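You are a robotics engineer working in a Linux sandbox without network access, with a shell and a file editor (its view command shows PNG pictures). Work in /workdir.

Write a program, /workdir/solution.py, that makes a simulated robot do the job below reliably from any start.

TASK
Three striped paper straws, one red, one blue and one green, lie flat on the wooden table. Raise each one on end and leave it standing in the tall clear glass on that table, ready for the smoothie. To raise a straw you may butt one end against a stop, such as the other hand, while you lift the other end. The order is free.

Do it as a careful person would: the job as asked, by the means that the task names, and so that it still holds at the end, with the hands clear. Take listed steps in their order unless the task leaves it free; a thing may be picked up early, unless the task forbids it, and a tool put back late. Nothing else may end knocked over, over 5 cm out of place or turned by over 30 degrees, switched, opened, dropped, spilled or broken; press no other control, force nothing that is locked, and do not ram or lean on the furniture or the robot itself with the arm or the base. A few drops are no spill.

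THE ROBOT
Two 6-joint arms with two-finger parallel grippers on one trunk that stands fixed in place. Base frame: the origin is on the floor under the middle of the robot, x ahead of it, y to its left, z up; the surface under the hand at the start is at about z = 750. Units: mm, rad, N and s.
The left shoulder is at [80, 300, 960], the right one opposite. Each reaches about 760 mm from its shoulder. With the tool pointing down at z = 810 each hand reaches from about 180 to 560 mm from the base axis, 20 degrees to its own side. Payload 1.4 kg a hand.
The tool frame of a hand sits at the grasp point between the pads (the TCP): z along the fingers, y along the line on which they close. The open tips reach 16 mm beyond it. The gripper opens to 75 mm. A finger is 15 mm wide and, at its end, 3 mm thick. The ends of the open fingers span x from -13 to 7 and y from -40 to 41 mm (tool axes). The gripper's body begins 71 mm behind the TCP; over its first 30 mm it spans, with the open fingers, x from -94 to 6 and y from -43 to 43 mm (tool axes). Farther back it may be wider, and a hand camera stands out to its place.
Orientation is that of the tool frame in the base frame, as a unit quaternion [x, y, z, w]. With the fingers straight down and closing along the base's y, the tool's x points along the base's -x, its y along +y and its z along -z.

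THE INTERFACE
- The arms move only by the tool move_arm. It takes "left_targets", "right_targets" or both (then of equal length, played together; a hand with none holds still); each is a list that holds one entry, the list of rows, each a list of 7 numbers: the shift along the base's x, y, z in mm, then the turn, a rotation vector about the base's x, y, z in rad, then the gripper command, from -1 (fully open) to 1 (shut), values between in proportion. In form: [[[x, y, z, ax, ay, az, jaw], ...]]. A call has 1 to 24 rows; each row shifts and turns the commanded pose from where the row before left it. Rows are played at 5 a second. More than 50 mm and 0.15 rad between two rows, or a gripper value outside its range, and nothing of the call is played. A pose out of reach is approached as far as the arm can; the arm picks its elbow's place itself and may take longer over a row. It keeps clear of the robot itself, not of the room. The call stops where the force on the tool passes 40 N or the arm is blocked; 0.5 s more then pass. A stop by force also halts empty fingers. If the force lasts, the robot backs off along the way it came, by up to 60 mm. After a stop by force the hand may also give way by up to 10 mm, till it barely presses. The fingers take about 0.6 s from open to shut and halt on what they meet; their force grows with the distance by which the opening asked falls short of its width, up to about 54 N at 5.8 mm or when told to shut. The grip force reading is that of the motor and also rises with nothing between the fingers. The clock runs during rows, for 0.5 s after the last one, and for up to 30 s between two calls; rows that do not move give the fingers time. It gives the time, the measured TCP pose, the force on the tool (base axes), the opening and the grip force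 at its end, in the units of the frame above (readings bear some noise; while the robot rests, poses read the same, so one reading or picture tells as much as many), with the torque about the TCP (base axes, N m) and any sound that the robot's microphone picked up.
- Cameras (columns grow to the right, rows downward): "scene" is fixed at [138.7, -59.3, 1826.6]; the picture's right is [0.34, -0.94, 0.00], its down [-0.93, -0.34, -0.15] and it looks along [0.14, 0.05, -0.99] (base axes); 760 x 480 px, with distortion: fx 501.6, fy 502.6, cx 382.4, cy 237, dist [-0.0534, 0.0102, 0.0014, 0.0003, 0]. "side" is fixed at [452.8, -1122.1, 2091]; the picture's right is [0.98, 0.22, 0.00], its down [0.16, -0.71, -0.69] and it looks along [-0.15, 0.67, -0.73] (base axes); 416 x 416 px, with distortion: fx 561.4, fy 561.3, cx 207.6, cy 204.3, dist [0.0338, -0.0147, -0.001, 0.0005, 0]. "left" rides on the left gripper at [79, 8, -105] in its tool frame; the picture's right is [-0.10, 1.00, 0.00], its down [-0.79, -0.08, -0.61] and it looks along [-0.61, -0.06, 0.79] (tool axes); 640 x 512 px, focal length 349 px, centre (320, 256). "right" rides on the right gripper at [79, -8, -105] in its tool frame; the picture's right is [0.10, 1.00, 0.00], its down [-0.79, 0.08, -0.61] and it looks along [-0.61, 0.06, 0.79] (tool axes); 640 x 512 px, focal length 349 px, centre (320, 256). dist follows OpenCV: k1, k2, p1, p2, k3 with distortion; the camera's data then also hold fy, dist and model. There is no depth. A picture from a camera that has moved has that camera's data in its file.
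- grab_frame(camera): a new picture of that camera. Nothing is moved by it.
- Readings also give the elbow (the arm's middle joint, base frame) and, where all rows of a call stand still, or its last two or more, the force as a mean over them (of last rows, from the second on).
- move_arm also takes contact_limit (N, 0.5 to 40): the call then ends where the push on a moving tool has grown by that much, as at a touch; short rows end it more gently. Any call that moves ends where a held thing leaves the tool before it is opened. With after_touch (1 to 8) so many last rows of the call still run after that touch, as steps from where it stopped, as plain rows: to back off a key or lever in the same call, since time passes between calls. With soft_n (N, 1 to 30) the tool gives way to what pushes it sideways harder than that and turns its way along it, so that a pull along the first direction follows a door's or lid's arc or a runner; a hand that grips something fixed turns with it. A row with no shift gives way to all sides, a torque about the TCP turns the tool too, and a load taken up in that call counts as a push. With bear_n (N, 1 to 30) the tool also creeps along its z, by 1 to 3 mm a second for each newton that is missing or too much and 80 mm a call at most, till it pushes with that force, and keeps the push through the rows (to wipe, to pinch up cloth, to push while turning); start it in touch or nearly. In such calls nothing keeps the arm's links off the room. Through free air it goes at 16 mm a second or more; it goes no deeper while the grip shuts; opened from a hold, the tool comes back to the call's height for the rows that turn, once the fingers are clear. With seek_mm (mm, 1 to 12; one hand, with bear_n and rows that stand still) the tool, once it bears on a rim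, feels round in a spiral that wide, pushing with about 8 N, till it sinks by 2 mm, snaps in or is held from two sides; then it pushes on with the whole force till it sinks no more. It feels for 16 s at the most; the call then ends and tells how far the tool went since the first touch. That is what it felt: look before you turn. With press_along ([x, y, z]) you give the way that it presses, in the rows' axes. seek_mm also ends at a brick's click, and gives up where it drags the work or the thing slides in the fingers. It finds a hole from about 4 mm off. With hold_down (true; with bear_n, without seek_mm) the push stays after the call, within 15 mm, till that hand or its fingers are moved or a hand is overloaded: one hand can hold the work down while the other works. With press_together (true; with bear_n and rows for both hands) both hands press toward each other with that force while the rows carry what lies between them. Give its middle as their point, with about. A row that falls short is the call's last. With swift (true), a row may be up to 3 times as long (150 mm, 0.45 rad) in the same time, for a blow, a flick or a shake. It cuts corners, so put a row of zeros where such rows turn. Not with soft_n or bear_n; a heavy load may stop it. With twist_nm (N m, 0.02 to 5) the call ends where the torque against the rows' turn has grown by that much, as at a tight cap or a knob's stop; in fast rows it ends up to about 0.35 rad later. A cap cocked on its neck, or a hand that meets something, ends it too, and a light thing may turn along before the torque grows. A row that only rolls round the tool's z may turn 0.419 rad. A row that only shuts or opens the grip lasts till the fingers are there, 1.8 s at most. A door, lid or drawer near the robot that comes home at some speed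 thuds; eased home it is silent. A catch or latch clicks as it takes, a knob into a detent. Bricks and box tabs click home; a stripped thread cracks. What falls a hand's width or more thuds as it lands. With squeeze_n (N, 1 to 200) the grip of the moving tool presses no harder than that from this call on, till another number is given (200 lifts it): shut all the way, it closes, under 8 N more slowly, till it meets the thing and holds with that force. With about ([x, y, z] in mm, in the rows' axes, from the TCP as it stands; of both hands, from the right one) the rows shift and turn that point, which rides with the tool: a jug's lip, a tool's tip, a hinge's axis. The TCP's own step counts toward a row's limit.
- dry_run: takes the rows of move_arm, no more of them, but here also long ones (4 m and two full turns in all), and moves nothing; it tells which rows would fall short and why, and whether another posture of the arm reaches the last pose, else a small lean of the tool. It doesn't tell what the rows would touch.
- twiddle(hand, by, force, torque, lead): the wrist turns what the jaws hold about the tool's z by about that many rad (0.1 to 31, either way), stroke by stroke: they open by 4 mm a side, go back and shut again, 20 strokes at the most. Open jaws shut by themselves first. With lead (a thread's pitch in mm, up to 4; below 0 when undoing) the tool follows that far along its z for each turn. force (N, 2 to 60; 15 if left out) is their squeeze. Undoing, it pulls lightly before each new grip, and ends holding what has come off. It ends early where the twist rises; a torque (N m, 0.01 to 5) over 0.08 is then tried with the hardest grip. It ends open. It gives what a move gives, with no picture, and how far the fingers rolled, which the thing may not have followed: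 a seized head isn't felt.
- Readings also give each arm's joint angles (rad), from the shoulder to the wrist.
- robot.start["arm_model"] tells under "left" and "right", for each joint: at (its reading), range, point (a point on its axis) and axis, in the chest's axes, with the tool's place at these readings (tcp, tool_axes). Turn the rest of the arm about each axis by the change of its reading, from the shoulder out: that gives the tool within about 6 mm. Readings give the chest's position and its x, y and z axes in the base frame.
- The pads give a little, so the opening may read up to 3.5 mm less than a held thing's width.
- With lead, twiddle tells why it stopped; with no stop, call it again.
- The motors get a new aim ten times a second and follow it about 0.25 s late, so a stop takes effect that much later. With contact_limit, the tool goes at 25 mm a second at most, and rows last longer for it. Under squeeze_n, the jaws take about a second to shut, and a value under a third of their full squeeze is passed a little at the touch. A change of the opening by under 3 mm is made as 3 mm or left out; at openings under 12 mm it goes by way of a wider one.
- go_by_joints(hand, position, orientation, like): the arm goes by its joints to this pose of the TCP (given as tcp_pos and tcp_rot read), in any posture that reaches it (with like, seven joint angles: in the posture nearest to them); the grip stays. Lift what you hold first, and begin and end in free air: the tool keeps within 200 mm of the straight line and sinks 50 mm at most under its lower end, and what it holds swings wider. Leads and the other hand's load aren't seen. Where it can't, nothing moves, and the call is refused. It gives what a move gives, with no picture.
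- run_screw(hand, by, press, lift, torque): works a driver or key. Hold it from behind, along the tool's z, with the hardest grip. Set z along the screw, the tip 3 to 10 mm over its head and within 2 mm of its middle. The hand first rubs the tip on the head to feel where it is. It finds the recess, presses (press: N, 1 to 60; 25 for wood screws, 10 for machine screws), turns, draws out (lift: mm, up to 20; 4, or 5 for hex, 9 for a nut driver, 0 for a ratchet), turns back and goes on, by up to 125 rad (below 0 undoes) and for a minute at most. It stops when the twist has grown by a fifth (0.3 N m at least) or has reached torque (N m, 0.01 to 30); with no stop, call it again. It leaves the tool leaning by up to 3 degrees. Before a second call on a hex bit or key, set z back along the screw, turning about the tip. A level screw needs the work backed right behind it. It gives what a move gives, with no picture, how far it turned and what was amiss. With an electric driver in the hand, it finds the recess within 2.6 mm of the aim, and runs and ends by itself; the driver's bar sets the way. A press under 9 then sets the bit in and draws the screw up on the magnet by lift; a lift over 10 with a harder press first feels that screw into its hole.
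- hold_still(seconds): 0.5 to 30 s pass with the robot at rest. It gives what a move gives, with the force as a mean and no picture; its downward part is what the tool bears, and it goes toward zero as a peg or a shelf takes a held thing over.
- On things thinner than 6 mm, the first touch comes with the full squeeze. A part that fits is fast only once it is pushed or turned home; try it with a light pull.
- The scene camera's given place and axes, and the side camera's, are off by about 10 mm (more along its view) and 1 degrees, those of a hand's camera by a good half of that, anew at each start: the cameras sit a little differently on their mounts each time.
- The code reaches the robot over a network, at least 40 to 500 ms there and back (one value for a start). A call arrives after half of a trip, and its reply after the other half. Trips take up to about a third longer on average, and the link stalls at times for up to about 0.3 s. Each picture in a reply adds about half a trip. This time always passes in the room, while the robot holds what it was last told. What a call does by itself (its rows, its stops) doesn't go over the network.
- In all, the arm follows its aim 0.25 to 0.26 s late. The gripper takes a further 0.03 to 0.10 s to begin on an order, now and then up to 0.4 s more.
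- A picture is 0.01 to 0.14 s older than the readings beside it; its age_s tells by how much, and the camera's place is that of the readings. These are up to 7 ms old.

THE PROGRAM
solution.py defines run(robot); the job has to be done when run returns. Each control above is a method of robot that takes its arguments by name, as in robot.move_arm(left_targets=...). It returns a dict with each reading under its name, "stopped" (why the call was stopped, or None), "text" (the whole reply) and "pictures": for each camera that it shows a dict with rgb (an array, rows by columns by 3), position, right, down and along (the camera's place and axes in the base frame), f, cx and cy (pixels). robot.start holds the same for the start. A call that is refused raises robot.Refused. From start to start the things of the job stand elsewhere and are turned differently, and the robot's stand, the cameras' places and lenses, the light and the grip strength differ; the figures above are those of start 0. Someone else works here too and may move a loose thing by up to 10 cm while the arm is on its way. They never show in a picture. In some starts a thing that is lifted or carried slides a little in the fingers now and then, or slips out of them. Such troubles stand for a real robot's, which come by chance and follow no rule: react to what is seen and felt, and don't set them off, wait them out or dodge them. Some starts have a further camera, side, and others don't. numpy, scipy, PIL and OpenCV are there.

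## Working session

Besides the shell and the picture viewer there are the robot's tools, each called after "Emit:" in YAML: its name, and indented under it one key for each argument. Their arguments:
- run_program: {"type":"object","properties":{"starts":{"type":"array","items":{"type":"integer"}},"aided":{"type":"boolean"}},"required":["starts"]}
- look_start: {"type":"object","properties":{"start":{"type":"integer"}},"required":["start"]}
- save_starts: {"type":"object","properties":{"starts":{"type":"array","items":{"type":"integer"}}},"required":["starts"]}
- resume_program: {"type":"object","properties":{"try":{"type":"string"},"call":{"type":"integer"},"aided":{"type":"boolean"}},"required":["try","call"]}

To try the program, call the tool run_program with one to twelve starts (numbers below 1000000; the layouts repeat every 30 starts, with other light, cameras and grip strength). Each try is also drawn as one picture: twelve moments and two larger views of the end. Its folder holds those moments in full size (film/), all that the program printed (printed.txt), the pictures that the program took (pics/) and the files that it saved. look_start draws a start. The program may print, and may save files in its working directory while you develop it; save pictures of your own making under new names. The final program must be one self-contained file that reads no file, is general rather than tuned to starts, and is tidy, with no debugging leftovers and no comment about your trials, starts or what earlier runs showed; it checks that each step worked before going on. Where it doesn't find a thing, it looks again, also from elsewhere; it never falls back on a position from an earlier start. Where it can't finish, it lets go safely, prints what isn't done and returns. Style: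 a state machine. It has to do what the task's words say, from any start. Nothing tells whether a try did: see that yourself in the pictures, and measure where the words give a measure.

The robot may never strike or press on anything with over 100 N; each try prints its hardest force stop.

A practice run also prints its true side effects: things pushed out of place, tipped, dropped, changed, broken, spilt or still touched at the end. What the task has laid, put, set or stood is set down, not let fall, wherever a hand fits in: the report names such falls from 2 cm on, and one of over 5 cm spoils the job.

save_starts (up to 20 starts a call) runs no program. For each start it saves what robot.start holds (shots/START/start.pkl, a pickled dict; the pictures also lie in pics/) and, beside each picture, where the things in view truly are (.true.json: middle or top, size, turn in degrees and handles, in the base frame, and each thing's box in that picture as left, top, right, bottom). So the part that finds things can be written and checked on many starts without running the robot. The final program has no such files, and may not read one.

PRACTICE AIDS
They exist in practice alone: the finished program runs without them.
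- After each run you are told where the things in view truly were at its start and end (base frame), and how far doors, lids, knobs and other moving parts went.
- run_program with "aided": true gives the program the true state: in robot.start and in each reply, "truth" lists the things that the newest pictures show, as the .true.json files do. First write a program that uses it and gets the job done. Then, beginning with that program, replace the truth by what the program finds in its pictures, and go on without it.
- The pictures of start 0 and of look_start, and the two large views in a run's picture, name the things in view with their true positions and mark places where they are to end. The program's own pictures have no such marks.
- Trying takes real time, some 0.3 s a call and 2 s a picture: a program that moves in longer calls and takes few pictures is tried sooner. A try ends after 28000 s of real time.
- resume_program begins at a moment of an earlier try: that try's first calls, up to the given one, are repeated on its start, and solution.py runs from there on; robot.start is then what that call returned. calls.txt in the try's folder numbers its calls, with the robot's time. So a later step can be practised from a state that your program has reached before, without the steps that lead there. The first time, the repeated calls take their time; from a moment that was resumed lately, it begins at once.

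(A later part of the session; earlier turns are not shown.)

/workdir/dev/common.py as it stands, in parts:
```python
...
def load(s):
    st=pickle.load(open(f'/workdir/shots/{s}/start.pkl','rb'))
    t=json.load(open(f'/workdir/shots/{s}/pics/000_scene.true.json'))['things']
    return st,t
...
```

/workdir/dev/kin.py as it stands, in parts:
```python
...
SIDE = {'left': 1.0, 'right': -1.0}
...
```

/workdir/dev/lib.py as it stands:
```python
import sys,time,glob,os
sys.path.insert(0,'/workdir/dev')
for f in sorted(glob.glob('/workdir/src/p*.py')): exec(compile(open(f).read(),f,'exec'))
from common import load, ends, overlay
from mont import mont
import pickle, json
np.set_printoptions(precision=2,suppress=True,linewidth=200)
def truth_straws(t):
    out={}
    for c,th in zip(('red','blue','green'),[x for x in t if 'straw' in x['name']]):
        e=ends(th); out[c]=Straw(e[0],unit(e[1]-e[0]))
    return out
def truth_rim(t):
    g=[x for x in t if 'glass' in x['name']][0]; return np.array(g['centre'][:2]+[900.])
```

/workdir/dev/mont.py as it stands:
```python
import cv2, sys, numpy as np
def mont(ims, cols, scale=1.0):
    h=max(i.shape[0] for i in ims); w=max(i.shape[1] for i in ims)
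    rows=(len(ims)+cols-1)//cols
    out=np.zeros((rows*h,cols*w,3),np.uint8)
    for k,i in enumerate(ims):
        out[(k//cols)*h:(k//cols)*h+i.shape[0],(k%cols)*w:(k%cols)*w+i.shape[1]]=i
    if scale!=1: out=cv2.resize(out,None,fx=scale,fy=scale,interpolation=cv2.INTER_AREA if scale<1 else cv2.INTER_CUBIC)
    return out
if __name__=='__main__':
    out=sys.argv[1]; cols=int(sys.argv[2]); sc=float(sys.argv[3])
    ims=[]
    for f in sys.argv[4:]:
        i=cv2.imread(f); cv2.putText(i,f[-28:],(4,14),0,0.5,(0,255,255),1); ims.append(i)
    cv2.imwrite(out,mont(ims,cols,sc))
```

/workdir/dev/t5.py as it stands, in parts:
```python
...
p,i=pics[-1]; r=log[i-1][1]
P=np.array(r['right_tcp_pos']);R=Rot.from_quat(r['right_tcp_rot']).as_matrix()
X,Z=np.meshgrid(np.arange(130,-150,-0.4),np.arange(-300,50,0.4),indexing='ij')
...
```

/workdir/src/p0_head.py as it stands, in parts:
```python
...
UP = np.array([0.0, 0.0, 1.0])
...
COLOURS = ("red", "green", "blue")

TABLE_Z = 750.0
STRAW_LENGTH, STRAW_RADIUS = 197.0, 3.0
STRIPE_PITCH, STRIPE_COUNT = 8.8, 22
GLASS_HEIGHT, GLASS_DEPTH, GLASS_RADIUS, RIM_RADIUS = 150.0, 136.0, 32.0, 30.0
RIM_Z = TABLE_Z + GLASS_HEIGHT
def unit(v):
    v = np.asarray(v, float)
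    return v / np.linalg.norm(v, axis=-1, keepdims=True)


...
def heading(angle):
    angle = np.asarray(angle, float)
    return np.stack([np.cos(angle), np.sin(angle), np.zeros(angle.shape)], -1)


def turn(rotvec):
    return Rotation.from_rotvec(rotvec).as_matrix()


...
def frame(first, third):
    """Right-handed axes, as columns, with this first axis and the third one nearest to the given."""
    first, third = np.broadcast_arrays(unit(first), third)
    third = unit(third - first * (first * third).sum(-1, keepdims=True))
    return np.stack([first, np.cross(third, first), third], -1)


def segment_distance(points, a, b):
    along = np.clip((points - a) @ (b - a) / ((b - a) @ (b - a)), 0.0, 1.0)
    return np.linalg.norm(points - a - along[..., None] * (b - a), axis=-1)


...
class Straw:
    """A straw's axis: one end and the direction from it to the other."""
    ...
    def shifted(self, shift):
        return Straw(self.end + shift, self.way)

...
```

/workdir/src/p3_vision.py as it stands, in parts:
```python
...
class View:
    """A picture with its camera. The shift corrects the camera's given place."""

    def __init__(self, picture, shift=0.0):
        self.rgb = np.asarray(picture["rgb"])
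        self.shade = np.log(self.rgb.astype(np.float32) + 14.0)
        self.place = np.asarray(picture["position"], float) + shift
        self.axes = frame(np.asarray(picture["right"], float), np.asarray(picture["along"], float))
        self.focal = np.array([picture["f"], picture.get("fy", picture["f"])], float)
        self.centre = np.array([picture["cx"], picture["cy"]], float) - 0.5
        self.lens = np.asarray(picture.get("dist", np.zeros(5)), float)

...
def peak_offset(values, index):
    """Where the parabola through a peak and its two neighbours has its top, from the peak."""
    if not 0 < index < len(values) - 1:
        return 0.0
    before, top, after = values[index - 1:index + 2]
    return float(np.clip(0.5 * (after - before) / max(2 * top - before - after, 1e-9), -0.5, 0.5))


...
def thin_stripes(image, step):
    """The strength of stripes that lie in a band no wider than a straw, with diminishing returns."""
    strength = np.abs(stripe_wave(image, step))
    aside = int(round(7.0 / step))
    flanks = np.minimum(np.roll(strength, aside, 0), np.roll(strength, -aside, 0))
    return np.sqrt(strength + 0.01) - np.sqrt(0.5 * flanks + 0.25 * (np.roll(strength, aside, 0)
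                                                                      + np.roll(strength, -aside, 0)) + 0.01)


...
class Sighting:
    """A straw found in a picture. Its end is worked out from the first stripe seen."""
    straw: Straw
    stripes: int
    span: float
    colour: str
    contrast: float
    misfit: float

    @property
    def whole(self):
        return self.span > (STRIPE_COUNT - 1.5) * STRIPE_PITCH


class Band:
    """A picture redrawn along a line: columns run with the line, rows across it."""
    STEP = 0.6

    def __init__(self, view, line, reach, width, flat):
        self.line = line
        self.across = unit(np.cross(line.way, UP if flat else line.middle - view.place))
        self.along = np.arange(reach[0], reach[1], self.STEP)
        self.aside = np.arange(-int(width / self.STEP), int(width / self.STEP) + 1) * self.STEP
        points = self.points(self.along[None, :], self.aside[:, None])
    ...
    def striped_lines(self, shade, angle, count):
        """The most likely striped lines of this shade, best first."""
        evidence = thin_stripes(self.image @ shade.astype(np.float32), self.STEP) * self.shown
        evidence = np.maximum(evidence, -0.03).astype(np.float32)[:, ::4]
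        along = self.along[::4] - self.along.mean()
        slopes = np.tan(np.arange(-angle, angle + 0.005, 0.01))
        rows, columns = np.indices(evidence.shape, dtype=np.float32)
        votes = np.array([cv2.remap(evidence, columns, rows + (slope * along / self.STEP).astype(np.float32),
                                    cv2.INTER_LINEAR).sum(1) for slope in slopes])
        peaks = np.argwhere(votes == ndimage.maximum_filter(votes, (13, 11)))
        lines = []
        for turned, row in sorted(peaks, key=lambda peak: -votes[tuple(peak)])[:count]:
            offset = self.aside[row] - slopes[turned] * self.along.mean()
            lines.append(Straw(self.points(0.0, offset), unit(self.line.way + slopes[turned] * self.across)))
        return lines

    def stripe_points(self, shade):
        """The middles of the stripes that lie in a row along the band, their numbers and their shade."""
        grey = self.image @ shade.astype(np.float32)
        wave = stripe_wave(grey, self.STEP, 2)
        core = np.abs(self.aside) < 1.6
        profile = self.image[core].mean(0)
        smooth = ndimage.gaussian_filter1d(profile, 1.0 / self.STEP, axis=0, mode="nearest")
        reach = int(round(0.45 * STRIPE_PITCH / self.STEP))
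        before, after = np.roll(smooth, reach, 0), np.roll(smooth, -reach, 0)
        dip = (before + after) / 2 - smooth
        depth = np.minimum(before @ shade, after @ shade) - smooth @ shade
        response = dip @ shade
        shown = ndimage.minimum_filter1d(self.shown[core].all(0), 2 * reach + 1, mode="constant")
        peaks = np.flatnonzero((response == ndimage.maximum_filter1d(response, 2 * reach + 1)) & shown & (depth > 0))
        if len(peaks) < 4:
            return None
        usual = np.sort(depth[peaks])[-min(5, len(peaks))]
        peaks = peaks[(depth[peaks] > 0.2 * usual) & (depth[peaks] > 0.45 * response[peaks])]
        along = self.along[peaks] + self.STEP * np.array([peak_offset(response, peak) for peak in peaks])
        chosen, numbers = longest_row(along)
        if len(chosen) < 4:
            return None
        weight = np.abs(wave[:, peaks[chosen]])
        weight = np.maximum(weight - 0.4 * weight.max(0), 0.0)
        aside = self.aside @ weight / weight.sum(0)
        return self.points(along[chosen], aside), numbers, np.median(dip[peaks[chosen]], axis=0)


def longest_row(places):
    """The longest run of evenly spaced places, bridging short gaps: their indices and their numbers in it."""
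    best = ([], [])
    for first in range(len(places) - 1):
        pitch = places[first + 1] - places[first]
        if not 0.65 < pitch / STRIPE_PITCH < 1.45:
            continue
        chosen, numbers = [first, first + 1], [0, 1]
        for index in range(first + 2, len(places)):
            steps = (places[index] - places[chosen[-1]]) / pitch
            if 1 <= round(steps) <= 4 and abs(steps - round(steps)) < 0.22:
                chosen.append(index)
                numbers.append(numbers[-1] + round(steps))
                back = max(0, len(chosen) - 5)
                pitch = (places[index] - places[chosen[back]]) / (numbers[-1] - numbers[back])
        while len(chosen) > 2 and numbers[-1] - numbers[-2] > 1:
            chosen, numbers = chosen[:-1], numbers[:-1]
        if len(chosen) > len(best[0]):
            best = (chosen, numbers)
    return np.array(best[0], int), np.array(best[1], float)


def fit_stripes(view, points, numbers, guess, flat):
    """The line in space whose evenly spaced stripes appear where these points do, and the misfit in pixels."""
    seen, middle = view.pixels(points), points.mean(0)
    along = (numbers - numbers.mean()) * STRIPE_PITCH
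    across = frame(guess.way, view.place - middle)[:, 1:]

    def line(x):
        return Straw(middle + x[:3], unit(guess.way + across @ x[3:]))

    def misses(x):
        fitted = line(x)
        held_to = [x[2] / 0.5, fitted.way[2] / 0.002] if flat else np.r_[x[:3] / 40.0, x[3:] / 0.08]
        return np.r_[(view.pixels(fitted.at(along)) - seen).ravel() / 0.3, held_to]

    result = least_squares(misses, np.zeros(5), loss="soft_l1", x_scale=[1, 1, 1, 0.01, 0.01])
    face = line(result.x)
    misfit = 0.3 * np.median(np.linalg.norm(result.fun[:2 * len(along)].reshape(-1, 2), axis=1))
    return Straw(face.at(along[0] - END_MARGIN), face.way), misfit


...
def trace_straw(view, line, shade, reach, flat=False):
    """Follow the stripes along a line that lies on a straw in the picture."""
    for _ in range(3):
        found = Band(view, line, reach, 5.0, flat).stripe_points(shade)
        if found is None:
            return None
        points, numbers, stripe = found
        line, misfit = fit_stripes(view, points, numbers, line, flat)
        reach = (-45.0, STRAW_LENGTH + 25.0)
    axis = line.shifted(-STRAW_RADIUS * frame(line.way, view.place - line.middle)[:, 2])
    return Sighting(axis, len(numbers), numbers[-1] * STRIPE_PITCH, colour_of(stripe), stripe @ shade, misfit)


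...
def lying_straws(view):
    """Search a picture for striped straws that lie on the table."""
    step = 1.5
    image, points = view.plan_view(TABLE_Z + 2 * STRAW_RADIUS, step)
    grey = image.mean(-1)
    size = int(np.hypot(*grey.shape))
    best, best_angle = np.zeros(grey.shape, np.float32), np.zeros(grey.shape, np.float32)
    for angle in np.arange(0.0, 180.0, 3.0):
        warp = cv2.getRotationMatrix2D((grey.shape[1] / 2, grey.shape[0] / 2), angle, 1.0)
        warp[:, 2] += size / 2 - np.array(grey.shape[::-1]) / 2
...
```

View /workdir/v/a.png

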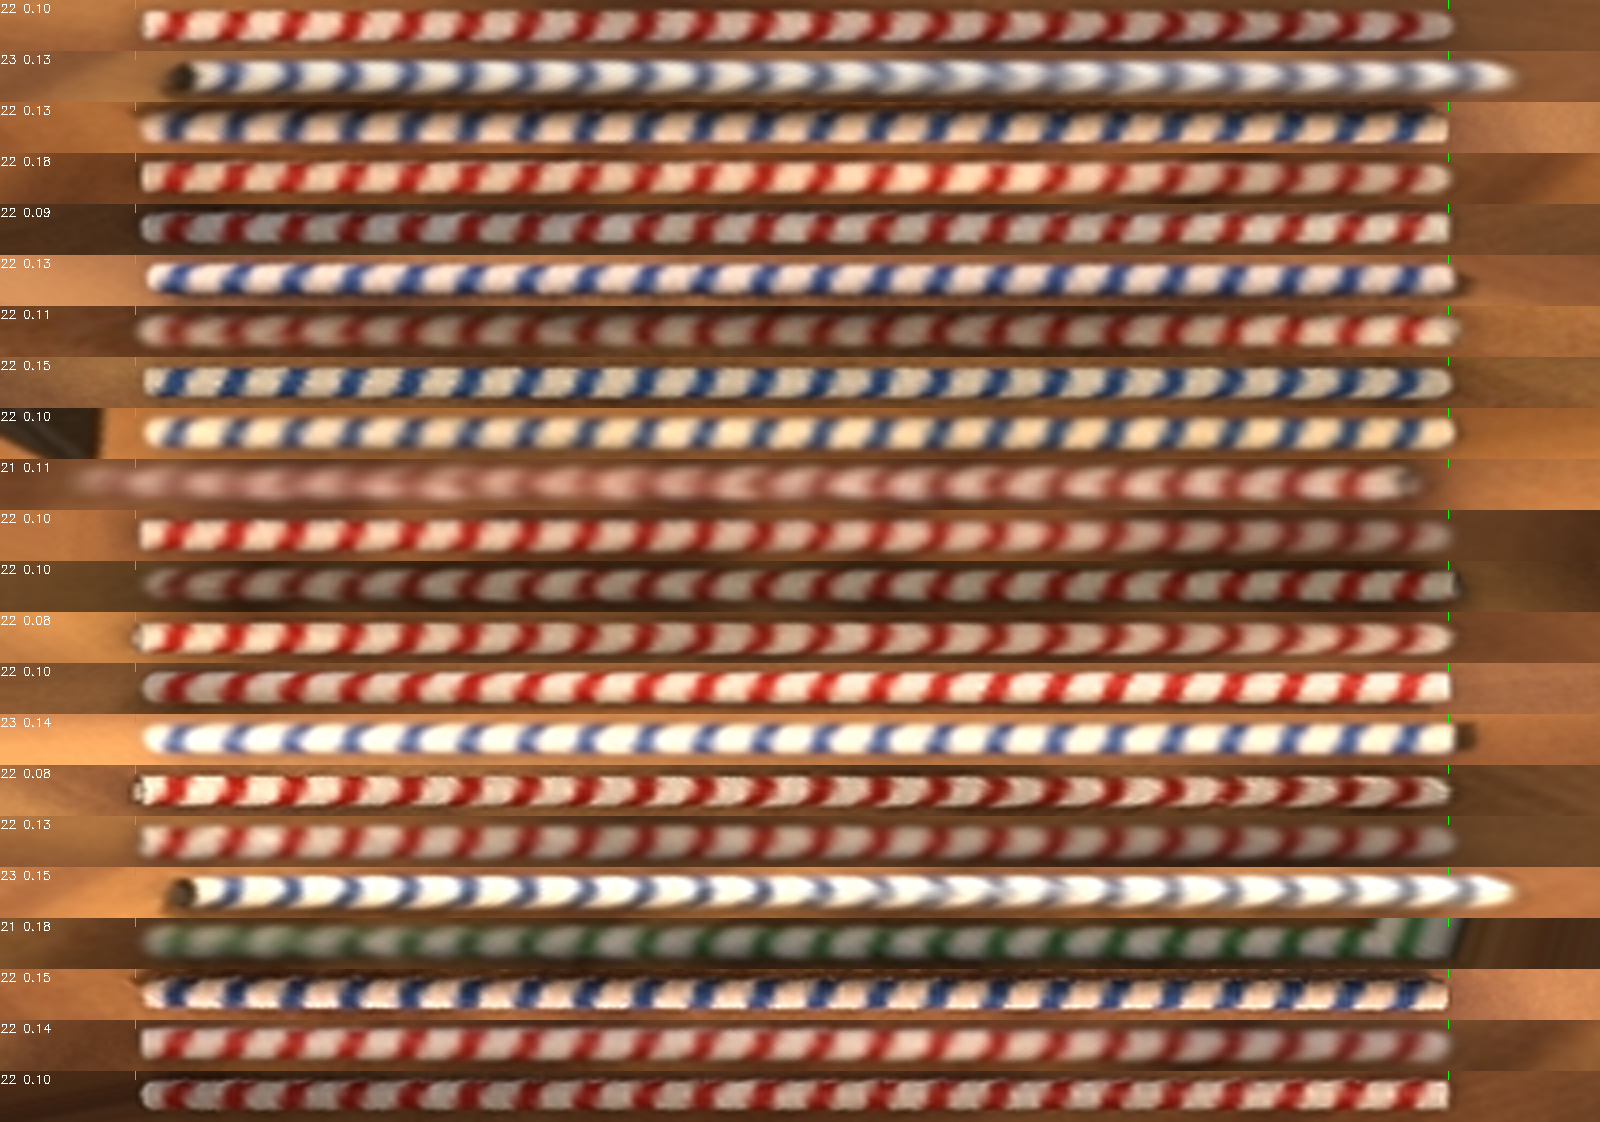

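```bash
cd /workdir && sed -i 's/STRIPE_PITCH, STRIPE_COUNT = 8.8, 22/STRIPE_PITCH, STRIPE_COUNT = 8.86, 22/; s/150.0, 136.0, 32.0, 30.0/150.0, 136.0, 32.0, 30.5/' src/p0_head.py && cat > src/p2_vision.py <<'EOF'
# ---------------------------------------------------------------- seeing

# How much darker than the white paper each stripe is in log red, green and blue.
STRIPE_SHADE = {"red": unit([0.21, 0.66, 0.72]), "green": unit([0.63, 0.41, 0.66]), "blue": unit([0.74, 0.59, 0.32])}
GREY = unit([1.0, 1.0, 1.0])
END_MARGIN = (STRAW_LENGTH - (STRIPE_COUNT - 1) * STRIPE_PITCH) / 2


class View:
    """A picture with its camera. The shift corrects the camera's given place."""

    def __init__(self, picture, shift=0.0):
        self.rgb = np.asarray(picture["rgb"])
        self.shade = np.log(self.rgb.astype(np.float32) + 14.0)
        self.grey = self.shade.mean(-1)
        self.place = np.asarray(picture["position"], float) + shift
        self.axes = frame(np.asarray(picture["right"], float), np.asarray(picture["along"], float))
        self.focal = np.array([picture["f"], picture.get("fy", picture["f"])], float)
        self.centre = np.array([picture["cx"], picture["cy"]], float) - 0.5
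        self.lens = np.asarray(picture.get("dist", np.zeros(5)), float)

    def pixels(self, points):
        local = (points - self.place) @ self.axes
        flat = local[..., :2] / np.maximum(local[..., 2:], 1e-3)
        x, y = np.clip(flat[..., 0], -1.5, 1.5), np.clip(flat[..., 1], -1.5, 1.5)
        k1, k2, p1, p2, k3 = self.lens
        r = x * x + y * y
        gain = 1 + r * (k1 + r * (k2 + r * k3))
        bent = [x * gain + 2 * p1 * x * y + p2 * (r + 2 * x * x), y * gain + p1 * (r + 2 * y * y) + 2 * p2 * x * y]
        return np.stack(bent, -1) * self.focal + self.centre

    def shows(self, points, margin=1.0):
        at = self.pixels(points)
        return ((at >= margin) & (at <= np.array(self.grey.shape[::-1]) - 1 - margin)).all(-1)

    def sample(self, points, image):
        """The image at a two-dimensional grid of points."""
        at = self.pixels(points).astype(np.float32)
        return cv2.remap(image, at[..., 0], at[..., 1], cv2.INTER_CUBIC, borderMode=cv2.BORDER_REPLICATE)

    def at_height(self, points, height):
        """Where the lines of sight through the points meet a level plane."""
        rays = points - self.place
        return self.place + rays * (height - self.place[2]) / rays[..., 2:]


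def level_grid(middle, reach, step):
    x, y = np.meshgrid(np.arange(-reach[0], reach[0], step), np.arange(-reach[1], reach[1], step), indexing="ij")
    return middle + np.stack([x, y, np.zeros(x.shape)], -1)


def peak_offset(values, index):
    """Where the parabola through a peak and its two neighbours has its top, from the peak."""
    if not 0 < index < len(values) - 1:
        return 0.0
    before, top, after = values[index - 1:index + 2]
    return float(np.clip(0.5 * (after - before) / max(2 * top - before - after, 1e-9), -0.5, 0.5))


def stripe_wave(image, step, periods=3):
    """The strength of stripes that follow one another along the image's rows."""
    half = int(periods * STRIPE_PITCH / step / 2)
    along = np.arange(-half, half + 1)
    window = np.cos(along * np.pi / (2 * half + 2)) ** 2
    wave = np.exp(2j * np.pi * along * step / STRIPE_PITCH)
    kernel = 2 * window * (wave - np.average(wave, weights=window)) / window.sum()
    across = cv2.getGaussianKernel(2 * int(3 / step) + 1, 1.2 / step)
    return np.hypot(*(cv2.sepFilter2D(image, cv2.CV_32F, part, across) for part in (kernel.real, kernel.imag)))


def thin_stripes(image, step):
    """The strength of stripes that lie in a band no wider than a straw, with diminishing returns."""
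    strength = stripe_wave(image, step)
    aside = int(round(7.0 / step))
    above, below = np.roll(strength, aside, 0), np.roll(strength, -aside, 0)
    flanks = 0.5 * np.minimum(above, below) + 0.25 * (above + below)
    return np.sqrt(strength + 0.01) - np.sqrt(flanks + 0.01)


@dataclass
class Sighting:
    """A straw found in a picture. Its end is worked out from the first stripe seen."""
    straw: Straw
    stripes: int
    span: float
    colour: str
    contrast: float
    misfit: float

    @property
    def whole(self):
        return self.span > (STRIPE_COUNT - 2.5) * STRIPE_PITCH

    @property
    def seen(self):
        """The first and the last stripe seen."""
        return self.straw.at(np.array([END_MARGIN, END_MARGIN + self.span]))


class Band:
    """A picture redrawn along a line: columns run with the line, rows across it."""
    STEP = 0.6

    def __init__(self, view, line, reach, width, flat=False):
        self.line = line
        self.across = unit(np.cross(line.way, UP if flat else line.middle - view.place))
        self.along = np.arange(reach[0], reach[1], self.STEP)
        self.aside = np.arange(-int(width / self.STEP), int(width / self.STEP) + 1) * self.STEP
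        points = self.points(self.along[None, :], self.aside[:, None])
        self.image, self.shown = view.sample(points, view.shade), view.shows(points)

    def points(self, along, aside):
        return self.line.at(along) + np.multiply.outer(aside, self.across)

    def striped_lines(self, shade, angle, count):
        """The most likely striped lines of this shade, best first."""
        evidence = thin_stripes(self.image @ shade.astype(np.float32), self.STEP) * self.shown
        evidence = np.maximum(evidence, -0.03).astype(np.float32)[:, ::4]
        along = self.along[::4] - self.along.mean()
        slopes = np.tan(np.arange(-angle, angle + 0.005, 0.01))
        rows, columns = np.indices(evidence.shape, dtype=np.float32)
        votes = np.array([cv2.remap(evidence, columns, rows + (slope * along / self.STEP).astype(np.float32),
                                    cv2.INTER_LINEAR).sum(1) for slope in slopes])
        peaks = np.argwhere(votes == ndimage.maximum_filter(votes, (9, 9)))
        lines = []
        for turned, row in sorted(peaks, key=lambda peak: -votes[tuple(peak)])[:count]:
            offset = self.aside[row] - slopes[turned] * self.along.mean()
            lines.append(Straw(self.points(0.0, offset), unit(self.line.way + slopes[turned] * self.across)))
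        return lines

    def stripe_points(self, shade):
        """The middles of the stripes that lie in a row along the band, their numbers and their shade."""
        core = np.abs(self.aside) < 1.6
        profile = ndimage.gaussian_filter1d(self.image[core].mean(0), 0.8 / self.STEP, axis=0, mode="nearest")
        reach = int(round(0.45 * STRIPE_PITCH / self.STEP))
        response = ((np.roll(profile, reach, 0) + np.roll(profile, -reach, 0)) / 2 - profile) @ shade
        shown = ndimage.minimum_filter1d(self.shown[core].all(0), 2 * reach + 3, mode="constant")
        peaks = np.flatnonzero((response == ndimage.maximum_filter1d(response, 2 * reach + 1)) & shown)
        if len(peaks) < 4:
            return None
        gaps = []
        for side in (-1, 1):
            nearby = profile[peaks[:, None] + side * np.arange(2, reach + 2)]
            gaps.append(nearby[np.arange(len(peaks)), np.argmax(nearby @ shade, axis=1)])
        dip = (gaps[0] + gaps[1]) / 2 - profile[peaks]
        depth = np.minimum(gaps[0] @ shade, gaps[1] @ shade) - profile[peaks] @ shade
        strong = depth > 0.2 * np.sort(depth)[-min(5, len(peaks))]
        unlike = np.linalg.norm(gaps[0] - gaps[1], axis=1)[strong]
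        peaks, dip = peaks[strong], dip[strong]
        along = self.along[peaks] + self.STEP * np.array([peak_offset(response, peak) for peak in peaks])
        chosen, numbers = longest_row(along)
        if len(chosen) < 5:
            return None
        # A true stripe has white paper on both sides, unlike the mouth of the straw.
        keep = np.ones(len(chosen), bool)
        for end, inner in ((0, slice(1, 4)), (-1, slice(-4, -1))):
            keep[end] = unlike[chosen[end]] < 0.55 * np.median(dip[chosen[inner]] @ shade)
        chosen, numbers = chosen[keep], numbers[keep]
        weight = stripe_wave(self.image @ shade.astype(np.float32), self.STEP, 2)[:, peaks[chosen]]
        weight = np.maximum(weight - 0.4 * weight.max(0), 0.0)
        aside = self.aside @ weight / weight.sum(0)
        return self.points(along[chosen], aside), numbers - numbers[0], np.median(dip[chosen], axis=0)


def longest_row(places):
    """The longest run of evenly spaced places, bridging short gaps: their indices and their numbers in it."""
    best = ([], [])
    for first in range(len(places) - 1):
        pitch = places[first + 1] - places[first]
        if not 0.65 < pitch / STRIPE_PITCH < 1.45:
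            continue
        chosen, numbers = [first, first + 1], [0, 1]
        for index in range(first + 2, len(places)):
            steps = (places[index] - places[chosen[-1]]) / pitch
            if 1 <= round(steps) <= 4 and abs(steps - round(steps)) < 0.22:
                chosen.append(index)
                numbers.append(numbers[-1] + round(steps))
                back = max(0, len(chosen) - 5)
                pitch = (places[index] - places[chosen[back]]) / (numbers[-1] - numbers[back])
        while len(chosen) > 2 and numbers[-1] - numbers[-2] > 1:
            chosen, numbers = chosen[:-1], numbers[:-1]
        if len(chosen) > len(best[0]):
            best = (chosen, numbers)
    return np.array(best[0], int), np.array(best[1], float)


def fit_stripes(view, points, numbers, guess):
    """The line in space whose evenly spaced stripes appear where these points do, and the misfit in pixels."""
    seen, middle = view.pixels(points), points.mean(0)
    along = (numbers - numbers.mean()) * STRIPE_PITCH
    across = frame(guess.way, view.place - middle)[:, 1:]

    def line(x):
        return Straw(middle + x[:3], unit(guess.way + across @ x[3:]))

    def misses(x):
        return np.r_[(view.pixels(line(x).at(along)) - seen).ravel() / 0.3, x[:3] / 60.0, x[3:] / 0.08]

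    result = least_squares(misses, np.zeros(5), loss="soft_l1", x_scale=[1, 1, 1, 0.01, 0.01])
    face = line(result.x)
    misfit = 0.3 * np.median(np.linalg.norm(result.fun[:2 * len(along)].reshape(-1, 2), axis=1))
    return Straw(face.at(along[0] - END_MARGIN), face.way), misfit


def trace_straw(view, line, shade, reach):
    """Follow the stripes along a line that lies on a straw in the picture."""
    guess = line
    for _ in range(3):
        found = Band(view, line, reach, 5.0).stripe_points(shade)
        if found is None:
            return None
        points, numbers, stripe = found
        line, misfit = fit_stripes(view, points, numbers, guess)
        reach = (numbers[-1] * STRIPE_PITCH - STRAW_LENGTH - 10.0, STRAW_LENGTH + 20.0)
    if misfit > 0.8 or stripe @ shade < 0.08:
        return None
    axis = line.shifted(-STRAW_RADIUS * frame(line.way, view.place - line.middle)[:, 2])
    colour = max(COLOURS, key=lambda name: stripe @ STRIPE_SHADE[name])
    return Sighting(axis, len(numbers), numbers[-1] * STRIPE_PITCH, colour, stripe @ shade, misfit)


def straws_near(view, guess, width, angle, colour=None, lying=False, least=6):
    """Measure in space the straws within a width and an angle of the guess, the most stripes first."""
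    shade, reach = STRIPE_SHADE.get(colour, GREY), (-20.0 - width, STRAW_LENGTH + 20.0 + width)
    lines = Band(view, guess, reach, width + 100.0 * angle, lying).striped_lines(shade, angle, 5)
    sightings = [trace_straw(view, line, shade, reach) for line in lines]
    sightings = [found for found in sightings if found and found.stripes >= least and colour in (None, found.colour)]
    return sorted(sightings, key=lambda found: -found.stripes)


def laid_flat(view, sighting):
    """The sighting carried along its lines of sight to the height of a straw that lies on the table."""
    first, last = view.at_height(sighting.seen, TABLE_Z + STRAW_RADIUS)
    way = unit(last - first)
    length = STRAW_LENGTH if sighting.whole else sighting.span + 2 * END_MARGIN
    return replace(sighting, straw=Straw((first + last) / 2 - way * length / 2, way))


def lying_straws(view):
    """Search a picture for striped straws that lie on the table."""
    step = 1.5
    points = level_grid(TABLE_MIDDLE + 2 * STRAW_RADIUS * UP, TABLE_REACH, step)
    grey = view.sample(points, view.grey)
    size = int(np.hypot(*grey.shape))
    best, best_angle = np.zeros(grey.shape, np.float32), np.zeros(grey.shape, np.float32)
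    for angle in np.arange(0.0, 180.0, 3.0):
        warp = cv2.getRotationMatrix2D((grey.shape[1] / 2, grey.shape[0] / 2), angle, 1.0)
        warp[:, 2] += size / 2 - np.array(grey.shape[::-1]) / 2
        evidence = thin_stripes(cv2.warpAffine(grey, warp, (size, size), borderMode=cv2.BORDER_REPLICATE), step)
        evidence = cv2.blur(evidence, (int(120 / step), 1))
        evidence = cv2.warpAffine(evidence, warp, grey.shape[::-1], flags=cv2.WARP_INVERSE_MAP | cv2.INTER_LINEAR)
        best_angle[evidence > best] = angle
        best = np.maximum(best, evidence)
    best *= view.shows(points)
    sightings = []
    for _ in range(10):
        at = np.unravel_index(np.argmax(best), best.shape)
        if best[at] < 0.03:
            break
        way = heading(np.radians(90.0 - best_angle[at]))
        line = Straw(points[at] - way * STRAW_LENGTH / 2, way)
        best[segment_distance(points, line.at(50.0), line.at(150.0)) < 10.0] = 0.0
        found = trace_straw(view, line, GREY, (-70.0, STRAW_LENGTH + 70.0))
        if not found or found.stripes < 8 or abs(found.seen[:, 2].mean() - TABLE_Z) > 70.0:
            continue
        found = laid_flat(view, found)
        best[segment_distance(points, *found.straw.at(np.array([-40.0, found.span + 50.0]))) < 14.0] = 0.0
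        if all(segment_distance(found.seen, old.straw.at(-50.0), old.straw.at(250.0)).max() > 4.0 for old in sightings):
            sightings.append(found)
    return sightings


def dark_line(inner, middle, outer):
    return 0.7 * np.minimum(inner, outer) + 0.15 * (inner + outer) - middle


def ring_search(view, middle, reach):
    """The middle of the best dark ring of the rim's size on a level plane, and its strength."""
    step, count = 1.5, 36
    border = int(RIM_RADIUS / step) + 5
    points = level_grid(middle, np.add(reach, border * step), step)
    grey = cv2.GaussianBlur(view.sample(points, view.grey), (0, 0), 0.6)

    def moved(shift):
        warp = np.array([[1, 0, shift[1] / step], [0, 1, shift[0] / step]])
        return cv2.warpAffine(grey, warp, grey.shape[::-1], flags=cv2.WARP_INVERSE_MAP | cv2.INTER_LINEAR)

    total = np.zeros(grey.shape, np.float32)
    for way in heading(np.arange(count) * 2 * np.pi / count):
        total += np.clip(dark_line(*(moved(way * (RIM_RADIUS + d)) for d in (-4.5, 0.0, 4.5))), -0.04, 0.12) / count
    total = (total * view.shows(points))[border:-border, border:-border]
    at = np.unravel_index(np.argmax(total), total.shape)
    return points[border:-border, border:-border][at], float(total[at])


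def fit_rim(view, middle):
    """The rim in space, from the darkest line near a ring: its middle, its axis and the share of it that fits."""
    angles, across = np.arange(0.0, 2 * np.pi, np.pi / 48), np.arange(-9.0, 9.1, 0.5)
    axes = np.eye(3)
    for _ in range(3):
        ways = heading(angles) @ axes.T
        grey = view.sample(middle + ways[:, None] * (RIM_RADIUS + across)[:, None], view.grey)
        grey = ndimage.gaussian_filter(grey, (0.6, 1.0), mode=("wrap", "nearest"))
        dark = dark_line(grey[:, :-12], grey[:, 6:-6], grey[:, 12:]) - 0.002 * across[6:-6] ** 2
        peaks = dark.argmax(1)
        radii = RIM_RADIUS + across[6 + peaks] + 0.5 * np.array([peak_offset(*pair) for pair in zip(dark, peaks)])
        rays = unit(middle + ways * radii[:, None] - view.place)
        weight = np.clip(dark.max(1) / 0.12, 0.0, 1.0)

        def misses(x):
            normal = turn([x[3], x[4], 0.0]) @ UP
            points = view.place + rays * ((x[:3] - view.place) @ normal / (rays @ normal))[:, None]
            return np.r_[weight * (np.linalg.norm(points - x[:3], axis=1) - RIM_RADIUS) / 0.4, x[3:] / 0.012]

        result = least_squares(misses, np.r_[middle, 0.0, 0.0], loss="cauchy", x_scale=[1, 1, 1, 0.01, 0.01])
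        middle, axes = result.x[:3], turn([result.x[3], result.x[4], 0.0])
    return middle, axes[:, 2], float(np.mean((weight > 0.3) & (np.abs(result.fun[:-2]) < 2.5 * weight)))


def rim_from_near(view, guess, reach):
    """The middle of the rim as a hand's camera sees it, or None."""
    sight = unit(guess - view.place)
    rings = [ring_search(view, guess + sight * further, (reach, reach)) for further in np.arange(-45.0, 46.0, 15.0)]
    middle, strength = max(rings, key=lambda ring: ring[1])
    if strength < 0.03:
        return None
    middle, _, share = fit_rim(view, middle)
    return middle if share > 0.55 else None


EOF
rm src/p3_vision.py
python3 - <<'EOF'
s=open('/workdir/src/p0_head.py').read()
s=s.replace("TABLE_Z = 750.0\n","TABLE_Z = 750.0\nTABLE_MIDDLE, TABLE_REACH = np.array([515.0, 0.0, TABLE_Z]), (425.0, 560.0)\n")
open('/workdir/src/p0_head.py','w').write(s)
EOF
cat > dev/t7.py <<'EOF'
from lib import *
for s in range(40):
    st,t=load(s); v=View(st['pictures']['scene']); T=truth_straws(t)
    t0=time.time(); r,sc=ring_search(v,TABLE_MIDDLE+GLASS_HEIGHT*UP,TABLE_REACH); t1=time.time()
    off=(r-truth_rim(t))[:2]
    S=lying_straws(v); line=f'{s} {t1-t0:.1f}/{time.time()-t1:.1f}s rim {np.round(off)} {sc:.3f} '
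    for g in S:
        c=min(T,key=lambda c:segment_distance(g.straw.at(g.span/2),T[c].end,T[c].far_end))
        line+=f"| {g.colour[0]}{'' if c==g.colour else '!'+c[0]} n{g.stripes}/{g.span/STRIPE_PITCH+1:.0f} c{g.contrast:.2f} {np.round((g.straw.middle-T[c].middle)[:2]-off)} "
    print(line)
EOF
python3 dev/t7.py
```

```text
0 0.2/1.2s rim [-4.  6.] 0.117 | g n22/22 c0.75 [-3. -2.] | r n22/22 c0.72 [-4. -3.] | g!b n22/22 c0.72 [0. 2.] 
1 0.2/1.2s rim [ 26. -10.] 0.114 | g!b n17/17 c0.83 [ 6. -2.] | g n22/22 c0.85 [5. 0.] | r n22/22 c0.79 [ 3. -2.] 
2 0.2/1.1s rim [-17. -12.] 0.118 | g n22/22 c0.83 [ 4. -0.] | r n22/22 c0.80 [1. 1.] | g!b n22/22 c0.76 [ 3. -1.] 
3 0.2/1.2s rim [ 4. -8.] 0.120 | g!b n22/22 c0.70 [ 0. -1.] | g n22/22 c0.68 [-1. -2.] | r n22/22 c0.67 [ 1. -3.] 
4 0.2/1.1s rim [-1.  4.] 0.113 | g!b n22/22 c1.12 [-3.  0.] | r n22/22 c1.18 [-1. -9.] | g n17/17 c1.01 [ 26. -38.] 
5 0.2/1.1s rim [10. -5.] 0.119 | g!b n21/21 c1.03 [5. 3.] | g n22/22 c0.81 [1. 4.] | r n22/22 c0.87 [-4.  4.] 
6 0.2/1.1s rim [-2.  2.] 0.120 | r n22/22 c1.18 [-3.  4.] | g!b n22/22 c1.00 [ 1. -1.] | g n22/22 c1.09 [1. 3.] 
7 0.2/1.2s rim [-6. 19.] 0.119 | g!b n19/19 c0.71 [ 10. -22.] | g n22/22 c0.65 [-1. -1.] | r n22/22 c0.67 [ 3. -0.] | g!r n18/21 c0.12 [-238. -107.] 
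8 0.2/1.3s rim [ -3. -24.] 0.119 | g n22/22 c1.07 [-0. -5.] | g!b n22/22 c1.07 [-3. -6.] | r n22/22 c1.05 [-1. -1.] 
9 0.2/1.2s rim [-2. 14.] 0.110 | g!b n22/22 c0.77 [ 1. -4.] | g n22/22 c0.65 [ 5. -4.] | r n22/22 c0.56 [5. 1.] 
10 0.2/1.2s rim [  1. -16.] 0.113 | r n22/22 c0.70 [ 0. -5.] | g!b n17/17 c0.70 [-5. -2.] | g n21/21 c0.65 [ 1. -5.] 
11 0.2/1.1s rim [-10. -20.] 0.120 | r n20/20 c0.86 [ 6. 20.] | g!b n22/22 c0.84 [ 3. -2.] | g n22/22 c0.73 [1. 2.] 
12 0.2/1.1s rim [-8. 26.] 0.110 | r n22/22 c0.90 [0. 2.] | g!b n16/16 c0.87 [-1.  6.] | g n19/19 c0.82 [25.  3.] 
13 0.2/1.2s rim [24.  4.] 0.120 | r n22/22 c1.02 [ 4. -0.] | g n22/22 c1.06 [5. 1.] | g!b n20/22 c1.08 [ 8. -0.] 
14 0.2/1.2s rim [-12.   2.] 0.120 | g n22/22 c0.93 [1. 1.] | g!b n22/22 c0.97 [-2.  3.] | r n22/22 c0.85 [3. 4.] 
15 0.2/1.2s rim [ -6. -16.] 0.120 | g!b n22/22 c0.98 [ 2. -6.] | g n22/22 c0.92 [ 5. -2.] | r n22/22 c0.89 [5. 1.] | r!g n15/17 c0.08 [-54.  75.] 
16 0.2/1.2s rim [ 5. -6.] 0.090 | g!b n22/22 c0.77 [-3. -2.] | r n21/22 c0.62 [ 0. -7.] | g n22/22 c0.67 [-2. -3.] 
17 0.2/1.2s rim [-26.  -8.] 0.120 | r n22/22 c1.03 [2. 1.] | g n22/22 c1.00 [ 5. -2.] | g!b n15/15 c0.96 [ 47. -49.] 
18 0.2/1.2s rim [ 10. -14.] 0.120 | r n22/22 c0.92 [ 1. -1.] | g n22/22 c0.90 [ 3. -2.] | g!b n14/14 c0.94 [ 4. -5.] 
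19 0.2/1.1s rim [ 24. -18.] 0.117 | r n22/22 c0.74 [ 1. -3.] | g n22/22 c0.71 [ 2. -1.] | g!b n22/22 c0.71 [ 4. -1.] 
20 0.2/1.2s rim [ 8. 20.] 0.107 | r n22/22 c0.71 [-2.  1.] | g!b n22/22 c0.81 [1. 4.] | g n22/22 c0.76 [-1.  4.] 
21 0.2/1.1s rim [-13.  -6.] 0.116 | r n22/22 c0.88 [-4.  6.] | g!b n22/22 c0.73 [-0.  2.] | g n22/22 c0.74 [-1.  6.] 
22 0.2/1.1s rim [-9. -3.] 0.118 | g!b n22/22 c0.85 [4. 1.] | g n22/22 c0.80 [2. 3.] | r n22/22 c0.84 [-0.  1.] 
23 0.2/1.2s rim [-14.   0.] 0.120 | g!b n22/22 c0.97 [ 4. -5.] | r n22/22 c0.93 [2. 3.] | g n22/22 c0.90 [5. 1.] 
24 0.2/1.1s rim [-7.  4.] 0.120 | g n22/22 c1.13 [ 5. -1.] | g!b n22/22 c1.11 [ 4. -2.] | r n22/22 c1.00 [6. 1.] 
25 0.2/1.1s rim [-2.  9.] 0.116 | r n23/24 c0.75 [ 7. 15.] | g!b n22/22 c0.76 [-3. -4.] | g n22/22 c0.67 [ 0. -4.] 
26 0.2/1.1s rim [-28.  -3.] 0.119 | g!b n22/22 c0.67 [12.  2.] | g n21/21 c0.68 [8. 3.] | r n22/22 c0.65 [1. 7.] 
27 0.2/1.2s rim [-8. -4.] 0.120 | g n22/22 c0.73 [ 3. -3.] | g!b n22/22 c0.82 [ 1. -4.] | r n22/22 c0.77 [5. 1.] 
28 0.2/1.1s rim [ 4. -7.] 0.117 | g!b n22/22 c1.06 [ 3. -3.] | r n22/22 c1.01 [3. 0.] | g n22/22 c1.06 [ 4. -1.] 
29 0.2/1.1s rim [-24.  -4.] 0.118 | r n21/21 c0.85 [4. 1.] | g!b n22/22 c0.84 [-4. -8.] | g n22/22 c0.73 [ 1. -7.] 
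30 0.2/1.1s rim [16. 28.] 0.103 | g!b n22/22 c0.84 [0. 5.] | r n21/21 c0.91 [-1. -5.] | g n23/23 c0.87 [-5. -6.] 
31 0.2/1.2s rim [-6.  2.] 0.104 | r n20/20 c1.00 [ 1. 14.] | g!b n22/22 c0.99 [4. 6.] | g n22/22 c0.94 [-2.  2.] | g!b n9/9 c0.44 [ 10. 265.] 
32 0.2/1.1s rim [-8.  2.] 0.120 | r n22/22 c0.96 [-2.  4.] | g n22/22 c0.95 [3. 4.] | g!b n22/22 c0.89 [4. 2.] 
33 0.2/1.2s rim [ 18. -16.] 0.101 | r n22/22 c1.03 [ 2. -9.] | g!b n22/22 c1.02 [-3. -0.] | g n22/22 c0.99 [-8. -5.] 
34 0.2/1.2s rim [ -7. -12.] 0.114 | r n22/22 c0.87 [-3.  4.] | g!b n21/21 c0.79 [6. 2.] | g n19/19 c0.73 [ 18. -17.] 
35 0.2/1.1s rim [-18. -12.] 0.120 | g!b n14/14 c1.25 [-1. -8.] | r n22/22 c1.04 [ 3. -5.] | g n22/22 c0.94 [ 2. -7.] 
36 0.2/1.2s rim [10.  8.] 0.119 | g!b n22/22 c0.75 [ 2. -0.] | r n22/22 c0.70 [1. 1.] | g n22/22 c0.63 [2. 2.] 
37 0.2/1.1s rim [-24.   8.] 0.120 | r n22/22 c0.99 [-1.  1.] | g!b n19/19 c0.98 [  9. -25.] | g n22/22 c0.95 [-1.  1.] 
38 0.2/1.2s rim [ 0. -2.] 0.109 | g!b n22/22 c0.76 [ 3. -2.] | r n22/22 c0.69 [-1. -2.] | g n21/21 c0.67 [-0.  2.] 
39 0.2/1.1s rim [-6.  0.] 0.114 | g!b n22/22 c0.60 [2. 4.] | r n22/22 c0.51 [-6.  1.] | g n22/22 c0.54 [-3.  6.] | g n17/21 c0.10 [-304. -198.] 
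```

```bash
cd /workdir && sed -i 's/stripe @ shade < 0.08/stripe @ shade < 0.25/' src/p2_vision.py && cat > dev/t10.py <<'EOF'
from lib import *
st,log=pickle.load(open('runs/004_start0/log.pkl','rb'))
rim=np.array([415,127,900.])
for tag,r,c in log:
    if 'pictures' in r and 'left' in r['pictures']:
        v=View(r['pictures']['left']); t0=time.time()
        th=[x for x in r['truth'] if 'straw' in x['name'] and x['tilt']>30]
        sight=unit(rim-v.place)
        rings=[ring_search(v,rim+sight*f,(70,70)) for f in np.arange(-45,46,15.)]
        m,sc=max(rings,key=lambda x:x[1]); m2,n,sh=fit_rim(v,m)
        out=f'{tag} el{np.degrees(np.arcsin(-sight[2])):.0f} sc{sc:.3f} {m-rim} fit {m2-rim} n{np.degrees(n[:2])} sh{sh:.2f} range{np.linalg.norm(m2-v.place)-np.linalg.norm(rim-v.place):.1f}'
        if th:
            cen=np.array(th[0]['centre']); g=Straw(cen-UP*98.5,UP)
            S=straws_near(v,g,40,0.2,'red')
            if S:
                s=S[0]; out+=f' | n{s.stripes} rel err {(s.straw.middle-m2)-(cen-rim)} way {np.degrees(s.straw.way[:2])} tilt {th[0]["tilt"]} z{th[0]["foot_top_z"]}'
        print(out,f'{time.time()-t0:.1f}s')
EOF
python3 dev/t10.py
```

```text
 el15 sc0.071 [ 0.15 20.71 11.62] fit [3.61 8.94 8.5 ] n[-0.71  0.23] sh0.76 range-9.1 | n21 rel err [-0.31 -5.79  5.14] way [-2.18  5.17] tilt 89 z[937.0, 1134.0] 0.2s
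 el24 sc0.085 [-0.65  9.93 12.36] fit [4.26 0.25 7.59] n[-0.51  1.05] sh0.83 range-2.0 | n20 rel err [-1.91 -0.22  6.08] way [-2.    5.21] tilt 89 z[937.0, 1134.0] 0.2s
 el35 sc0.108 [ 2.55 -1.34  8.57] fit [ 3.57 -1.91  7.56] n[-0.36  1.59] sh0.93 range-1.8 | n21 rel err [-0.73 -0.54 -4.05] way [-1.7  5.4] tilt 89 z[937.0, 1134.0] 0.2s
 el43 sc0.116 [ 1.54  0.42 10.22] fit [ 2.92 -2.31  7.6 ] n[0.13 1.88] sh0.95 range-2.8 | n20 rel err [ 0.01 -0.66 -4.84] way [-1.54  5.68] tilt 89 z[937.0, 1134.0] 0.1s
 el30 sc0.103 [-0.54 13.21 15.1 ] fit [4.15 4.76 9.68] n[-0.69  0.77] sh0.88 range-6.9 | n22 rel err [ 1.59 -4.76 -5.73] way [-1.95  4.92] tilt 89 z[937.0, 1134.0] 0.2s
 el31 sc0.102 [ 3.9  -0.76  7.64] fit [3.44 0.95 8.36] n[-0.31  1.1 ] sh0.93 range-4.0 | n20 rel err [ 0.37 -2.24 -4.77] way [-1.89  5.43] tilt 89 z[937.0, 1134.0] 0.2s
 el31 sc0.103 [ 3.9  -0.76  7.64] fit [3.39 0.94 8.39] n[-0.3   1.04] sh0.90 range-4.0 | n21 rel err [ 0.27 -2.37 -4.59] way [-2.53  4.42] tilt 90 z[909.0, 1106.0] 0.2s
 el31 sc0.095 [ 3.9  -0.76  7.63] fit [3.22 1.34 8.58] n[-0.31  0.99] sh0.85 range-4.5 | n21 rel err [ 1.11 -4.25 -4.99] way [-2.47  3.6 ] tilt 90 z[850.0, 1046.0] 0.1s
 el31 sc0.102 [ 3.9  -0.76  7.63] fit [3.27 1.36 8.57] n[-0.38  1.  ] sh0.90 range-4.5 | n21 rel err [ 2.24 -5.41 -4.73] way [-2.4  3.7] tilt 90 z[800.0, 997.0] 0.1s
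 el31 sc0.094 [-0.21 12.99 15.26] fit [3.24 1.68 8.8 ] n[-0.36  0.92] sh0.90 range-4.9 | n21 rel err [ 2.2  -4.27 -4.93] way [-2.53  4.11] tilt 90 z[780.0, 977.0] 0.2s
 el31 sc0.103 [ 3.89 -0.76  7.63] fit [3.09 1.82 8.84] n[-0.44  0.86] sh0.89 range-5.0 | n22 rel err [ 2.44 -5.05 -4.82] way [-2.49  3.94] tilt 90 z[774.0, 971.0] 0.2s
 el31 sc0.095 [ 3.89 -0.76  7.63] fit [3.22 1.44 8.71] n[-0.35  0.96] sh0.86 range-4.6 | n22 rel err [ 1.4  -3.38 -3.8 ] way [-2.5   4.22] tilt 90 z[767.0, 964.0] 0.2s
 el31 sc0.098 [3.89 0.75 7.63] fit [3.21 1.59 8.76] n[-0.39  0.85] sh0.86 range-4.8 | n22 rel err [ 1.93 -3.87 -3.63] way [-2.69  4.13] tilt 90 z[764.0, 961.0] 0.2s
 el31 sc0.092 [-0.22 12.99 15.25] fit [3.18 1.66 8.84] n[-0.4   0.92] sh0.90 range-4.9 | n22 rel err [ 2.29 -4.48 -4.36] way [-3.81  5.82] tilt 91 z[764.0, 960.0] 0.2s
 el31 sc0.099 [ 3.88 -0.76  7.63] fit [2.93 1.96 9.14] n[-0.51  0.47] sh0.88 range-5.3 | n23 rel err [ 1.62 -2.06 -3.11] way [-7.46 11.84] tilt 91 z[764.0, 957.0] 0.2s
 el31 sc0.098 [ 3.88 -0.76  7.62] fit [3.26 1.09 8.67] n[-0.43  0.91] sh0.88 range-4.3 | n23 rel err [ 1.29 -1.17 -2.7 ] way [-7.49 11.82] tilt 91 z[764.0, 957.0] 0.2s
 el27 sc-0.000 [-101.66  -45.51   20.56] fit [-93.22 -53.87  13.39] n[-0.04 15.27] sh0.24 range-24.6 0.1s
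```

```bash
cd /workdir && cat > dev/t11.py <<'EOF'
from lib import *
ims=[]
for s in (0,1,2,3,16,20,21,26):
  for h in SIDE:
    st,t=load(s); v=View(st['pictures'][h]); p=np.array(st[h+'_tcp_pos']); R=Rotation.from_quat(st[h+'_tcp_rot']).as_matrix()
    y,z=np.meshgrid(np.arange(-60,60,0.3),np.arange(30,-25,-0.3))
    P=p+np.stack([7+0*y,y,z],-1)@R.T
    im=v.sample(P,v.rgb)[...,::-1].copy()
    im=((im/255.)**0.6*255).astype('u1')
    for yy in (-37.5,37.5): cv2.circle(im,(int((yy+60)/.3),int((30-16)/.3)),2,(0,255,0),-1)
    cv2.putText(im,f'{s}{h}',(2,12),0,0.4,(255,255,255),1); ims.append(im)
cv2.imwrite('v/a.png',mont(ims,4))
EOF
python3 dev/t11.py
```

```text
(no output)
```

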